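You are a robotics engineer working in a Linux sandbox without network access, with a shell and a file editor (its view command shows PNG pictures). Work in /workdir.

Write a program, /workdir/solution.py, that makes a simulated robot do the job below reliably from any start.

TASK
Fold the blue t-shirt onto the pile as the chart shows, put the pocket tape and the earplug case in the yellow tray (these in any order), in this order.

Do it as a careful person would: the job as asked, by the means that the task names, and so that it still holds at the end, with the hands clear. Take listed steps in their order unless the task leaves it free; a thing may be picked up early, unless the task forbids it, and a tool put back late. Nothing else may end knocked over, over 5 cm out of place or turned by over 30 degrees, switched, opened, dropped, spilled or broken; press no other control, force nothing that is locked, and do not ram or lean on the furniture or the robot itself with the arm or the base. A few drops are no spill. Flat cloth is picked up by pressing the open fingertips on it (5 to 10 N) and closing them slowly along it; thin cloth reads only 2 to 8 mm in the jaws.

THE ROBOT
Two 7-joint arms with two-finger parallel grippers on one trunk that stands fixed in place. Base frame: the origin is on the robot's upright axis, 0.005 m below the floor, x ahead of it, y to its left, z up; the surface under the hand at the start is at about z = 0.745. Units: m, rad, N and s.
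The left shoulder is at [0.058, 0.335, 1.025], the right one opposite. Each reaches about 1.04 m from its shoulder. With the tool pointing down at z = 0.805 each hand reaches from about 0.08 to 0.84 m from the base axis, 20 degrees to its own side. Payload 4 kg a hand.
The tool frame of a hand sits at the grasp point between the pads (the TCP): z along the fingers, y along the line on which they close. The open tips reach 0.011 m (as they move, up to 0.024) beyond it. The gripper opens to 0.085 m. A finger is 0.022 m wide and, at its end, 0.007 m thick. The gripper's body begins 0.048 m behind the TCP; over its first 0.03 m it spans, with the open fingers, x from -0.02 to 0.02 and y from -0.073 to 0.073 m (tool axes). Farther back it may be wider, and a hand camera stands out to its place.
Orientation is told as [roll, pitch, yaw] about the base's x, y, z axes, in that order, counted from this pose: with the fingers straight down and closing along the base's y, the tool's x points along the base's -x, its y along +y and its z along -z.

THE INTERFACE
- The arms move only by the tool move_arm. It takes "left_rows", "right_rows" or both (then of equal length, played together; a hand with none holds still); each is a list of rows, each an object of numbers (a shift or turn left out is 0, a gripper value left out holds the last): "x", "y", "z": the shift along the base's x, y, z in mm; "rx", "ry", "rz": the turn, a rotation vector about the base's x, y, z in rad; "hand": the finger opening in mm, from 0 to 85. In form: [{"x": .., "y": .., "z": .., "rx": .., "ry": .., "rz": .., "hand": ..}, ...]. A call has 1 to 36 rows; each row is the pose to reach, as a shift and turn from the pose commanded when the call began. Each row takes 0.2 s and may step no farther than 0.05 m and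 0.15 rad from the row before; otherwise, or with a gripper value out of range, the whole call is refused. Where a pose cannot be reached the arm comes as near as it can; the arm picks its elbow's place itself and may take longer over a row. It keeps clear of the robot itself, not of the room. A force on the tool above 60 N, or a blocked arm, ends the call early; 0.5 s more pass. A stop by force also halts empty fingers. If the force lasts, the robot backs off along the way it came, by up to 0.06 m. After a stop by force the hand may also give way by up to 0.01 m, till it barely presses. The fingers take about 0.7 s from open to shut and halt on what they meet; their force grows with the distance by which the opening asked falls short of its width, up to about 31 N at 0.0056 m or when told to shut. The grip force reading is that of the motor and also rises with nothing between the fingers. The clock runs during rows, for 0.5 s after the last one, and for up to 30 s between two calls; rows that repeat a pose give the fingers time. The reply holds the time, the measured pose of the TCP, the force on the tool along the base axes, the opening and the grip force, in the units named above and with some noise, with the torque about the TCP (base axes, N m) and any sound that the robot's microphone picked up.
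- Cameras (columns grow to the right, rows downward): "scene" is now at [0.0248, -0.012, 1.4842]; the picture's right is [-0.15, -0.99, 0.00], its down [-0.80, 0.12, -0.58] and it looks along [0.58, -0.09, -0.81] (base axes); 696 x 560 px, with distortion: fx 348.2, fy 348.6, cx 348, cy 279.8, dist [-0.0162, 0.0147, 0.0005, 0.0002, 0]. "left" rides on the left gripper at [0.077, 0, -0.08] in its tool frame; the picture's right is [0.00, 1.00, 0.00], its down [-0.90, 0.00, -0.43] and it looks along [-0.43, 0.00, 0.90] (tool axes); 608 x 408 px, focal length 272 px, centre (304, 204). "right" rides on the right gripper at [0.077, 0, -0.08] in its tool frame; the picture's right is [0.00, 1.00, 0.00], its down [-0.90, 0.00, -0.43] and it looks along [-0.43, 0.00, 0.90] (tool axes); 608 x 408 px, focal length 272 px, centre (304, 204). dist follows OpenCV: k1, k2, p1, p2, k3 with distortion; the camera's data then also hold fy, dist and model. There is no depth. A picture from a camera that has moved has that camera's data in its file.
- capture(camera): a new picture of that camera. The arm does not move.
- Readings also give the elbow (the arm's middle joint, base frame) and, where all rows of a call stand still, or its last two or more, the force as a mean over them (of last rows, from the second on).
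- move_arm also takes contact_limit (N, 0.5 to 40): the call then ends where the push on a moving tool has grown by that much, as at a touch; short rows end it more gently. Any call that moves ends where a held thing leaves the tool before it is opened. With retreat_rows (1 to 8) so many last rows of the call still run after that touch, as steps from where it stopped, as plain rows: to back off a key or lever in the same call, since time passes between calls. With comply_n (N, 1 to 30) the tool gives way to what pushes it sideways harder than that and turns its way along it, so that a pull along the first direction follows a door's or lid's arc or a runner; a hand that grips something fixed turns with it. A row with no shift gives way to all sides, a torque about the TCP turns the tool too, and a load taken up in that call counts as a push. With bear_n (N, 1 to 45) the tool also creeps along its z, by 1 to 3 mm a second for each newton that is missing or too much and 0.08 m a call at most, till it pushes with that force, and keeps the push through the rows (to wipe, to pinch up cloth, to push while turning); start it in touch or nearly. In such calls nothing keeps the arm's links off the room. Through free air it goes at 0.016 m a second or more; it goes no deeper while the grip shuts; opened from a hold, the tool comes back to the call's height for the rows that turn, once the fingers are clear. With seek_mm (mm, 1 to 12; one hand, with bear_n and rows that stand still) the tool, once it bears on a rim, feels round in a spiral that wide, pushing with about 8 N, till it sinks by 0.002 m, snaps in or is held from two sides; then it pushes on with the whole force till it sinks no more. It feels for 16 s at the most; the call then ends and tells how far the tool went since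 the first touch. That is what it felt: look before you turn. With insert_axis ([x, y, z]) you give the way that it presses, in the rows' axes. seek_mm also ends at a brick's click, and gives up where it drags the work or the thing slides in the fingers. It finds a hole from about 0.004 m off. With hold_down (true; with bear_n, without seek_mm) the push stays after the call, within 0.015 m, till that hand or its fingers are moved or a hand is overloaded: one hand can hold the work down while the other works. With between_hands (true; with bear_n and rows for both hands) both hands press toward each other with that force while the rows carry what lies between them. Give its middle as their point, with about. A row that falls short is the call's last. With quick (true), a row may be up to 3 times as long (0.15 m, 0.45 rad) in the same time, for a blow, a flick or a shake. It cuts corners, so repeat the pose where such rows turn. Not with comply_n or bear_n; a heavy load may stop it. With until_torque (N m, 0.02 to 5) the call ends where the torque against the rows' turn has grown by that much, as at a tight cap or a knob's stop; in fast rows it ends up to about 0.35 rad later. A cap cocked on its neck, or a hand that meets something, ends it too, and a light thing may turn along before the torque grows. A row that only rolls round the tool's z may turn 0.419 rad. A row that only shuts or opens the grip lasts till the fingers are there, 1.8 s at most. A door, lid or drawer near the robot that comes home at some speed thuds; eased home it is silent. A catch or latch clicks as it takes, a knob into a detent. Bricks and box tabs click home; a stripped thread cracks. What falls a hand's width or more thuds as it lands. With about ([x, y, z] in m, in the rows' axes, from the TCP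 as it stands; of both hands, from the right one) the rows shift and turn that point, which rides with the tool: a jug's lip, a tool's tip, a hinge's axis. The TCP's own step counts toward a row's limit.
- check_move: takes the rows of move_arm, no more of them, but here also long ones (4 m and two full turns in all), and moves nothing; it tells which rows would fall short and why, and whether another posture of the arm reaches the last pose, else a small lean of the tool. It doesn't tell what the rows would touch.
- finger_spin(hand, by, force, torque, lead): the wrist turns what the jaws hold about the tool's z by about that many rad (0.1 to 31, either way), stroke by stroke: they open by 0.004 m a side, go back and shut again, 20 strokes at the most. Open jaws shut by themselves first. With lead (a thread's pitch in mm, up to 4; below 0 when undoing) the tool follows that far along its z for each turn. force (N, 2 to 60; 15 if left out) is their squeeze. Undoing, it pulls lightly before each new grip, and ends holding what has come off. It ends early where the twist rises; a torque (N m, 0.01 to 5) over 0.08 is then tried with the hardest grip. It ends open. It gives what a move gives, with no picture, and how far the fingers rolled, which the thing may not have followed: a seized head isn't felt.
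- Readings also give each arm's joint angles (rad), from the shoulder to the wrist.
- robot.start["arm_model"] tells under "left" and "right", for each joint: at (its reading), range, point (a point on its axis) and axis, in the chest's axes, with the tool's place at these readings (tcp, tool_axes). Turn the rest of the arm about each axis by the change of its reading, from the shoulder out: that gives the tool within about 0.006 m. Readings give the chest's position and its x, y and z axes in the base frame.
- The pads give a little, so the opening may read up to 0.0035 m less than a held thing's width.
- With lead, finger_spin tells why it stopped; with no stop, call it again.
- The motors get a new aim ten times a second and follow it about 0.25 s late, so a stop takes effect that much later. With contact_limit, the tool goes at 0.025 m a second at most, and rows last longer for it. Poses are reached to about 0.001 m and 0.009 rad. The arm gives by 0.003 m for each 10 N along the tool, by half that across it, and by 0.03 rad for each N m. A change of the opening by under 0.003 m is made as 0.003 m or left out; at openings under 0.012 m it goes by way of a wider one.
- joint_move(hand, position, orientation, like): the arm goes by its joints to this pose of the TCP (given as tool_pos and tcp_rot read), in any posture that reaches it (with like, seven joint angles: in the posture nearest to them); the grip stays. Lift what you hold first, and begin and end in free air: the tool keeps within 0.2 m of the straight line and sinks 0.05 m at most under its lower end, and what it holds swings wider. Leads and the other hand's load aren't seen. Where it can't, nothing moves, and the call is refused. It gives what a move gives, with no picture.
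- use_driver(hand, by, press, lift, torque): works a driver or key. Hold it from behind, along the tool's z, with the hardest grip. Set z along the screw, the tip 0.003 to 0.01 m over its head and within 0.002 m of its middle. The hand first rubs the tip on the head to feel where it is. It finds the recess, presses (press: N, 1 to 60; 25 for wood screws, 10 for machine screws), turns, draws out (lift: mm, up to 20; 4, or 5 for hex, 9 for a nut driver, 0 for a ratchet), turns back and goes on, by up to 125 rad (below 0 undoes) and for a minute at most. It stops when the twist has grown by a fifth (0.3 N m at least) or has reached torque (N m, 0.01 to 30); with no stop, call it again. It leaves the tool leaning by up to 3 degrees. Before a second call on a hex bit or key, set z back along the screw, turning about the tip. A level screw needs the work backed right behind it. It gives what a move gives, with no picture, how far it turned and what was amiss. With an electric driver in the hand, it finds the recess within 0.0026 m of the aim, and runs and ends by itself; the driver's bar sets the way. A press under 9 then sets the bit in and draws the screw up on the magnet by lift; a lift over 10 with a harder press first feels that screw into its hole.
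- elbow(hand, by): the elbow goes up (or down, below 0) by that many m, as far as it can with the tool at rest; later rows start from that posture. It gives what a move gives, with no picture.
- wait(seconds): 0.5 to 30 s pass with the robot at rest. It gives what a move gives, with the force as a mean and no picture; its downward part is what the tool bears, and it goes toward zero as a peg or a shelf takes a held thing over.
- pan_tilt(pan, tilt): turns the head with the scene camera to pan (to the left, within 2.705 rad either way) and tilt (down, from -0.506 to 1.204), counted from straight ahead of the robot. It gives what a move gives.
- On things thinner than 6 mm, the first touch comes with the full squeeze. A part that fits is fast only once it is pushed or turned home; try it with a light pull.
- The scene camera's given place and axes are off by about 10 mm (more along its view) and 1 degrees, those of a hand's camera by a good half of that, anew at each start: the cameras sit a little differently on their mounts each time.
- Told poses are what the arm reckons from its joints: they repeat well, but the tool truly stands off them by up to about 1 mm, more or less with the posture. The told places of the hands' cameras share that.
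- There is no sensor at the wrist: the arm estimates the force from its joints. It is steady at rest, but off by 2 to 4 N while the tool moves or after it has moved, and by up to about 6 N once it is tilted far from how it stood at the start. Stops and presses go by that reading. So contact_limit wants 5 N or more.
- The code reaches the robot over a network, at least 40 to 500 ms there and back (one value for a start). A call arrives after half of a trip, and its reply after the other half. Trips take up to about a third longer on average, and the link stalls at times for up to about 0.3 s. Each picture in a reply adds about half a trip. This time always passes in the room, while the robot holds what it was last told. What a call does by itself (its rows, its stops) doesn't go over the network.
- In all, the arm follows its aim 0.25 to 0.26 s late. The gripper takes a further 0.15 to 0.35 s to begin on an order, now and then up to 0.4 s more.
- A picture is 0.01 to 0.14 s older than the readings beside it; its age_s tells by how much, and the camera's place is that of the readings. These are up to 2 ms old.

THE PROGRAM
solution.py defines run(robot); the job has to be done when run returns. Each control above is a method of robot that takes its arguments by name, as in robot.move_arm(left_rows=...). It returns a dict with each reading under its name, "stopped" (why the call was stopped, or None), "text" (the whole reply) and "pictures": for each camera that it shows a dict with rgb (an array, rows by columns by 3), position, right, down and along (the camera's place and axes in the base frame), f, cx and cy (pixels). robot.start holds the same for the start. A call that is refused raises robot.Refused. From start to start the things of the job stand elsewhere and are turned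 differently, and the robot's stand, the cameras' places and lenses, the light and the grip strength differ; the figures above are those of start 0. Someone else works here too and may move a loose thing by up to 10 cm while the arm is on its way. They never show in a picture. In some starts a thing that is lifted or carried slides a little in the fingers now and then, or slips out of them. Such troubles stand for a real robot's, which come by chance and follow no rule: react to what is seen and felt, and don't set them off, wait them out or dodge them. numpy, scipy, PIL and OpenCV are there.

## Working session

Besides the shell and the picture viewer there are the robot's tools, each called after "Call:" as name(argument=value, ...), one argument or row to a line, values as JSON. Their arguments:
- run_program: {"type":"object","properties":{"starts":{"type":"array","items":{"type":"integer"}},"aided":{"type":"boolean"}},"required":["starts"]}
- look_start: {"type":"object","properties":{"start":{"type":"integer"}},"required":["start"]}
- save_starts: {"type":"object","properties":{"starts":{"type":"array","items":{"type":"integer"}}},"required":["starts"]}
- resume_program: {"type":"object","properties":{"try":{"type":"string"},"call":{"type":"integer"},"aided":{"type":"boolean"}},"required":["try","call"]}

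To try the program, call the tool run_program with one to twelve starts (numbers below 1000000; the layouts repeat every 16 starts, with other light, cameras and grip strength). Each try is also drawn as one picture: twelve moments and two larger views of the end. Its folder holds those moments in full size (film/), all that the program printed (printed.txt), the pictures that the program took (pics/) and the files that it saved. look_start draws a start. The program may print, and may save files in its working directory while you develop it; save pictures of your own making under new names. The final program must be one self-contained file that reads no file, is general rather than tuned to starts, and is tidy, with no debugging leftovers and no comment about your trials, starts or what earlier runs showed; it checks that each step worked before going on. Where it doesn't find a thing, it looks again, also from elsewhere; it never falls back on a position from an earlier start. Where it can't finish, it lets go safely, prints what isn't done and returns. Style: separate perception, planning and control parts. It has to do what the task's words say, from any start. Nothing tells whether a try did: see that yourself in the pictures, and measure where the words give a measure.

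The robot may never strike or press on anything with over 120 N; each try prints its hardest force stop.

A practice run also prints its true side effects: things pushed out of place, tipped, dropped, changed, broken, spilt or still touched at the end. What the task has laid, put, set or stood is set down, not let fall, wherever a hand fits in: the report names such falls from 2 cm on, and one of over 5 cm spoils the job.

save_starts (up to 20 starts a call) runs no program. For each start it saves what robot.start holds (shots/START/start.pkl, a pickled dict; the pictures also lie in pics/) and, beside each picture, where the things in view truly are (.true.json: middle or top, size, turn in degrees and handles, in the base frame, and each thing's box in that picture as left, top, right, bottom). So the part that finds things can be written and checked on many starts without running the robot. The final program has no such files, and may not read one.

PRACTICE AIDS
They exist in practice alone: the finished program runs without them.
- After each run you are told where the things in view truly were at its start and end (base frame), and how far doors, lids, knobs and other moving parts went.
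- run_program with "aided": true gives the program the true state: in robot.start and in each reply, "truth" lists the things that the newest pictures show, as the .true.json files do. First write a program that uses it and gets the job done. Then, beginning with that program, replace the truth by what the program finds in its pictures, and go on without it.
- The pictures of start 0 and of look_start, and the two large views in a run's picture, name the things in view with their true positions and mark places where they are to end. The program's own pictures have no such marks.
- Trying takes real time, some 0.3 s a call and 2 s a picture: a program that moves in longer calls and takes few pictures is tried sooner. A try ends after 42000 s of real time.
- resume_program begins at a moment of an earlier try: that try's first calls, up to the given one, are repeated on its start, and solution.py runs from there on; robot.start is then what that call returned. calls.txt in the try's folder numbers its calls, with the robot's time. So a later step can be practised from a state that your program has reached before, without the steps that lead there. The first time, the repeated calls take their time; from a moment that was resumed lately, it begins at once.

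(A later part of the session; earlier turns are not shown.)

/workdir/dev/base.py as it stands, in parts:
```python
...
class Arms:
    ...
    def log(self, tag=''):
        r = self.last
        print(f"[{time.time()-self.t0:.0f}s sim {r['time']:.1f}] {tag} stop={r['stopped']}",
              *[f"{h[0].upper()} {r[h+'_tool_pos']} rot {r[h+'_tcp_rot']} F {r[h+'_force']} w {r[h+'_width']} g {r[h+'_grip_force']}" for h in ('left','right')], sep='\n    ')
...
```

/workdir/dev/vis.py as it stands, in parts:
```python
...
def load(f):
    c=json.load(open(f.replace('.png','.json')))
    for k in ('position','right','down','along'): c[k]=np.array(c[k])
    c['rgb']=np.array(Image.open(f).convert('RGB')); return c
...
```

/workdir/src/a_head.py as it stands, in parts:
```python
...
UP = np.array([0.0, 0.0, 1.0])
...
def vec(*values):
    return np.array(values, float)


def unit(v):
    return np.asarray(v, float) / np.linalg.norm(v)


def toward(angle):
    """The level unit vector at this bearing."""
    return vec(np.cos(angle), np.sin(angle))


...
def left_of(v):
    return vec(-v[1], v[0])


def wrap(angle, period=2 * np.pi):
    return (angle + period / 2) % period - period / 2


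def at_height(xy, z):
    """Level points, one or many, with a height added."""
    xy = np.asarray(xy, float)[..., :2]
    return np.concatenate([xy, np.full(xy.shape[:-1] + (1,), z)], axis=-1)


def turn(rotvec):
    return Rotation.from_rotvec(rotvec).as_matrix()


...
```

```bash
cd /workdir/src && cat > b_perception.py <<'EOF'
# ======================================================================================
# Perception: from pictures to outlines and places in the base frame
# ======================================================================================

CAMERA_IN_TOOL = vec(0.077, 0.0, -0.08)
CAMERA_AXES_IN_TOOL = np.array([[0, 1, 0], [-0.9021, 0, -0.4316], [-0.4316, 0, 0.9021]])
CAMERA_PITCH = 0.4463


@dataclass
class Mount:
    """How a hand camera sits off its told place, and the pixels of the open fingertips."""
    shift: np.ndarray
    roll: float
    tips: np.ndarray


def find_mount(picture):
    """Calibrates a hand camera on the edges of the wide open fingertips in its picture."""
    face, inner, outer, tip = 0.010, 0.0425, 0.0505, 0.0097
    ends = [((face, inner + 0.001, tip), (face, outer - 0.001, tip)),
            ((face - 0.001, inner, tip), (face - 0.013, inner, tip)),
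            ((face, outer, tip - 0.001), (face, outer, tip - 0.010))]
    edges = np.array([[np.linspace(a, b, 12) * vec(1, side, 1) for a, b in ends] for side in (-1, 1)])

    def pixels(points, error=np.zeros(4)):
        ray = (points - CAMERA_IN_TOOL - error[:3]) @ CAMERA_AXES_IN_TOOL.T @ turn(UP * error[3])
        return ray[..., :2] / ray[..., 2:] * picture["f"] + vec(picture["cx"], picture["cy"]) - 0.5

    image = cv2.GaussianBlur(np.log(picture["rgb"].astype(np.float32) + 12), (0, 0), 1.0)
    slope_x, slope_y = cv2.Sobel(image, -1, 1, 0), cv2.Sobel(image, -1, 0, 1)
    search, zoom, shifts = 45, 4, []
    for finger in pixels(edges):
        score = 0
        for edge in finger:
            normal = left_of(unit(edge[-1] - edge[0]))
            slope = (slope_x * normal[0] + slope_y * normal[1]).astype(np.float32)
            patches = [cv2.getRectSubPix(slope, (2 * search + 1,) * 2, p.tolist()) for p in edge]
            score = score + np.log(np.linalg.norm(np.mean(patches, axis=0), axis=-1) + 0.05)
        score = cv2.resize(score, None, fx=zoom, fy=zoom, interpolation=cv2.INTER_CUBIC)
        row, column = np.unravel_index(score.argmax(), score.shape)
        shifts.append((vec(column, row) + 0.5) / zoom - 0.5 - search)
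    middles = edges.mean(axis=(1, 2))
    error = least_squares(lambda e: (pixels(middles, e) - pixels(middles) - shifts).ravel(), np.zeros(4)).x
    return Mount(error[:3], error[3], pixels(edges[:, 0, 0], error))


class View:
    """One picture with the geometry of its camera."""

    def __init__(self, picture, mount=None):
        self.rgb = cv2.GaussianBlur(picture["rgb"].astype(np.float32), (0, 0), 0.6)
        self.place = vec(*picture["position"])
        self.axes = np.array([picture["right"], picture["down"], picture["along"]], float)
        self.focal = vec(picture["f"], picture.get("fy", picture["f"]))
        self.centre = vec(picture["cx"], picture["cy"]) - 0.5
        self.distortion = picture.get("dist", np.zeros(5))
        self.mount = mount
        if mount:
            self.place = self.place + self.axes.T @ CAMERA_AXES_IN_TOOL @ mount.shift
            self.axes = turn(UP * mount.roll).T @ self.axes

    def colours(self, points):
        """The colours at a grid of points, and which of the points are in sight."""
        ray = (points - self.place) @ self.axes.T
        depth = np.maximum(ray[..., 2], 0.01)
        x, y = np.clip(ray[..., 0] / depth, -2, 2), np.clip(ray[..., 1] / depth, -2, 2)
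        k1, k2, p1, p2, k3 = self.distortion
        r2 = x * x + y * y
        gain = 1 + r2 * (k1 + r2 * (k2 + r2 * k3))
        u = (x * gain + 2 * p1 * x * y + p2 * (r2 + 2 * x * x)) * self.focal[0] + self.centre[0]
        v = (y * gain + 2 * p2 * x * y + p1 * (r2 + 2 * y * y)) * self.focal[1] + self.centre[1]
        rows, columns = self.rgb.shape[:2]
        seen = (ray[..., 2] > 0.01) & (u > 0) & (u < columns - 1) & (v > 0) & (v < rows - 1)
        if self.mount:
            (u1, v1), (u2, v2) = self.mount.tips
            seen &= (v < min(v1, v2) - 6) | ((u > u1 + 15) & (u < u2 - 15))
        return cv2.remap(self.rgb, u.astype(np.float32), v.astype(np.float32), cv2.INTER_LINEAR), seen


def excess(first, second):
    return (first - second) / (first + second + 12)


def is_blue(r, g, b):
    return (excess(b, r) > 0.17) & (excess(b, g) > 0.07)


def is_red(r, g, b):
    return (excess(r, g) > 0.27) & (excess(g, b) < 0.25)


def is_green(r, g, b):
    return (excess(g, r) > 0.17) & (excess(g, b) > 0.07)


def is_yellow(r, g, b):
    return (excess(g, b) > 0.25) & (excess(r, g) > -0.03)


def find_outlines(views, colour, height, middle, radius, cell):
    """Outlines of the patches of a colour on a level plane, largest first.

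    Each cell of the plane is taken from the view that sees it most steeply."""
    steps = np.arange(-radius, radius, cell)
    grid = at_height(np.stack(np.meshgrid(steps, steps), axis=-1) + middle, height)
    mask, best = np.zeros(grid.shape[:2], bool), np.zeros(grid.shape[:2])
    for view in views:
        rgb, seen = view.colours(grid)
        steepness = seen * (view.place[2] - height) / np.linalg.norm(grid - view.place, axis=-1)
        mask = np.where(steepness > best, colour(*np.moveaxis(rgb, -1, 0)), mask)
        best = np.maximum(best, steepness)
    mask = cv2.medianBlur(mask.astype(np.uint8), 3)
    contours = cv2.findContours(mask, cv2.RETR_EXTERNAL, cv2.CHAIN_APPROX_NONE)[0]
    return sorted((c[:, 0] * cell - radius + middle for c in contours if len(c) > 8), key=area, reverse=True)


def area(outline):
    return cv2.contourArea(outline.astype(np.float32))


def centroid(outline):
    moments = cv2.moments((outline * 1000).astype(np.float32))
    return vec(moments["m10"], moments["m01"]) / moments["m00"] / 1000


def distance_to(outline, point):
    """How far a point lies outside an outline; below zero inside."""
    return -cv2.pointPolygonTest(outline.astype(np.float32), point.tolist(), True)


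def hull(*point_sets):
    return cv2.convexHull(np.vstack(point_sets).astype(np.float32))[:, 0].astype(float)


def farthest(outline, direction):
    """The point where an outline reaches farthest in a direction."""
    reach = outline @ unit(direction)
    return outline[reach > reach.max() - 0.001].mean(axis=0)


def square_directions(outline):
    """The four directions along which most of an outline runs."""
    cell = np.median(np.abs(np.diff(outline, axis=0)).max(axis=1))
    chords = np.roll(outline, int(0.08 / cell), axis=0) - outline
    angles = np.arctan2(chords[:, 1], chords[:, 0])
    trials = np.arange(0, np.pi / 2, 0.002)
    votes = np.exp(-0.5 * (wrap(angles - trials[:, None], np.pi / 2) / 0.05) ** 2).sum(axis=1)
    return [toward(trials[votes.argmax()] + k * np.pi / 2) for k in range(4)]


class Garment:
    """The outline of a flat or folded shirt; `up` points to its collar, `right` across it."""

    def __init__(self, outline, collar_side=None):
        self.outline = outline
        directions = square_directions(outline)
        if collar_side is None:
            self.up = -max(directions, key=self.straight_length)
        else:
            self.up = max(directions, key=lambda d: d @ collar_side)
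        self.right = -left_of(self.up)
        along = outline @ self.up
        self.top = along.max()
        self.bottom = np.median(along[along < along.min() + 0.03])
        self.length = self.top - self.bottom
        self.sides = self.sides_between(self.bottom + 0.03, self.bottom + 0.28)
        self.width = self.sides[1] - self.sides[0]

    def straight_length(self, direction):
        """How much of the outline lies along its very end in this direction."""
        reach = self.outline @ direction
        return np.mean(reach > np.percentile(reach, 99) - 0.008)

    def sides_between(self, low, high):
        """Where the two side edges run in a stretch of the length."""
        along, across = self.outline @ self.up, self.outline @ self.right
        bands = [across[np.abs(along - at) < 0.005] for at in np.arange(low, high, 0.01)]
        return np.median([(band.min(), band.max()) for band in bands if len(band)], axis=0)

    def point(self, along, across):
        return self.up * along + self.right * across

    def top_at(self, across):
        return (self.outline[np.abs(self.outline @ self.right - across) < 0.004] @ self.up).max()

    def neck(self):
        """Where across the shirt the middle between the two points of the collar lies."""
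        points = [farthest(self.outline, self.up + side * 0.25 * self.right) for side in (-1, 1)]
        return np.mean(points, axis=0) @ self.right

    def middle(self):
        return self.point((self.top + self.bottom) / 2, self.sides.mean())

    def bottom_middle(self):
        return self.point(self.bottom, self.sides.mean())


@dataclass
class Box:
    """The footprint of a rigid thing; `along` is the direction of its longer side."""
    middle: np.ndarray
    along: np.ndarray
    length: float
    width: float

    def corners(self):
        a, b = self.along * self.length / 2, left_of(self.along) * self.width / 2
        return self.middle + np.array([a + b, a - b, -a - b, b - a])


def box_around(outline):
    middle, (a, b), degrees = cv2.minAreaRect((outline * 1000).astype(np.float32))
    along = toward(np.radians(degrees if a > b else degrees + 90))
    return Box(vec(*middle) / 1000, along, max(a, b) / 1000, min(a, b) / 1000)


@dataclass(frozen=True)
class Thing:
    name: str
    colour: object
    length: float
    width: float
    height: float
    outline_height: float


TAPE = Thing("pocket tape", is_red, 0.055, 0.050, 0.026, 0.017)
CASE = Thing("earplug case", is_green, 0.046, 0.034, 0.020, 0.013)
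TRAY = Thing("yellow tray", is_yellow, 0.160, 0.130, 0.030, 0.030)
TRAY_WALL, TRAY_FLOOR = 0.005, 0.004


def find_thing(view, thing, ground, middle, radius, tolerance=0.25):
    """The footprint of the patch that has a thing's colour and about its size, or None."""
    outlines = find_outlines([view], thing.colour, ground + thing.outline_height, middle, radius, radius / 250)
    for box in map(box_around, outlines):
        if max(abs(box.length / thing.length - 1), abs(box.width / thing.width - 1)) < tolerance:
            return box
    return None


def find_table_edge(view, height, start, outward, span=0.09, search=0.35):
    """The point where the bright top ends, going outward from a point on it."""
    steps, offsets = np.arange(0, search, 0.002), np.linspace(-span, span, 40)
    drops = []
    for skew in np.arange(-0.15, 0.15, 0.01):
        line = offsets[:, None] * (left_of(outward) + skew * outward)
        rgb, seen = view.colours(at_height(start + steps[:, None, None] * outward + line, height))
        slope = ndimage.gaussian_filter1d(np.log(rgb[..., 0] + 10), 1.5, axis=0, order=1)
        drops.append(np.percentile(-slope * ndimage.minimum_filter1d(seen, 13, axis=0), 25, axis=1))
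    drops = np.max(drops, axis=0)
    if drops.max() < 0.03:
        return None
    first = np.argmax(drops > max(0.03, 0.3 * drops.max()))
    return start + outward * steps[first + drops[first:first + 6].argmax()]


@dataclass
class Table:
    """The near left corner of the top, and the directions away from the robot and to its left."""
    corner: np.ndarray
    away: np.ndarray
    left: np.ndarray

    def from_front(self, points):
        return (points - self.corner) @ self.away

    def from_left(self, points):
        return (self.corner - points) @ self.left

    def point(self, from_front, from_left):
        return self.corner + self.away * from_front - self.left * from_left


EOF
cat > /tmp/t.py <<'EOF'
exec(open('/workdir/src/a_head.py').read()+open('/workdir/src/b_perception.py').read())
import pickle, json, time
from PIL import Image
np.set_printoptions(precision=3,suppress=True,linewidth=170)
ims=[];stat={}
for s in range(36):
    d=pickle.load(open(f'/workdir/shots/{s}/start.pkl','rb'))
    tr={t['name']:t for t in json.load(open(f'/workdir/shots/{s}/pics/000_scene.true.json'))['things']}
    v=View(d['pictures']['scene']); out=[]
    for th in (TAPE,CASE,TRAY):
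        b=find_thing(v,th,0.745,vec(0.7,-0.2),0.8,0.6)
        out.append(None if b is None else round(float(np.linalg.norm(b.middle-tr[th.name]['centre'][:2])),3))
    o=find_outlines([v],is_blue,0.745,vec(0.6,-0.3),0.8,0.004)
    if None in out or max(out)>0.035 or np.linalg.norm(centroid(o[0])-tr['blue t-shirt']['centre'][:2])>0.09: print(s,out,centroid(o[0])-tr['blue t-shirt']['centre'][:2],[round(area(x),3) for x in o[:3]])
    for c in ('scene','left','right'):
        v=View(d['pictures'][c],None if c=='scene' else find_mount(d['pictures'][c])); N=np.array(tr['blue t-shirt']['neck'])
        for name,p in (('cloth',N+vec(-0.15,-0.1,0)),('table',N+vec(-0.03,0.12,0) if c!='right' else N+vec(-0.33,-0.42,0)),('tray',np.array(tr['yellow tray']['centre']))):
            rgb,seen=v.colours(p+np.random.randn(6,6,3)*vec(.004,.004,0))
            if seen.all():
                r,g,b=np.median(rgb.reshape(-1,3),0); stat.setdefault(name,[]).append([excess(b,r),excess(b,g),excess(r,g),g])
        if c=='left' and s<20:
            ch=np.moveaxis(v.rgb,-1,0); im=v.rgb*0.6
            for f,col in((is_blue,(0,0,255)),(is_red,(255,0,0)),(is_green,(0,255,0)),(is_yellow,(255,255,0))): im[f(*ch)]=col
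            ims.append(cv2.resize(im,None,fx=0.42,fy=0.42,interpolation=cv2.INTER_AREA))
for k,x in stat.items(): print(k,len(x),np.min(x,0),np.median(x,0),np.max(x,0))
Image.fromarray(np.vstack([np.hstack(ims[i:i+5]) for i in range(0,20,5)]).astype(np.uint8)).save('/tmp/a.png')
EOF
python3 /tmp/t.py
```

```text
6 [0.061, 0.048, 0.062] [-0.06  -0.042] [0.29, 0.057, 0.042]
16 [0.028, 0.031, 0.043] [-0.065 -0.012] [0.296, 0.06, 0.05]
cloth 105 [ 0.246  0.169 -0.168 41.731] [ 0.32   0.21  -0.121 67.932] [ 0.397  0.249 -0.077 94.778]
table 97 [ -0.122  -0.093  -0.029 118.507] [ -0.076  -0.059   0.014 171.422] [  0.012  -0.015   0.046 239.192]
tray 90 [-0.649 -0.587  0.058 96.793] [ -0.48   -0.395   0.103 148.827] [ -0.387  -0.337   0.129 206.708]
```

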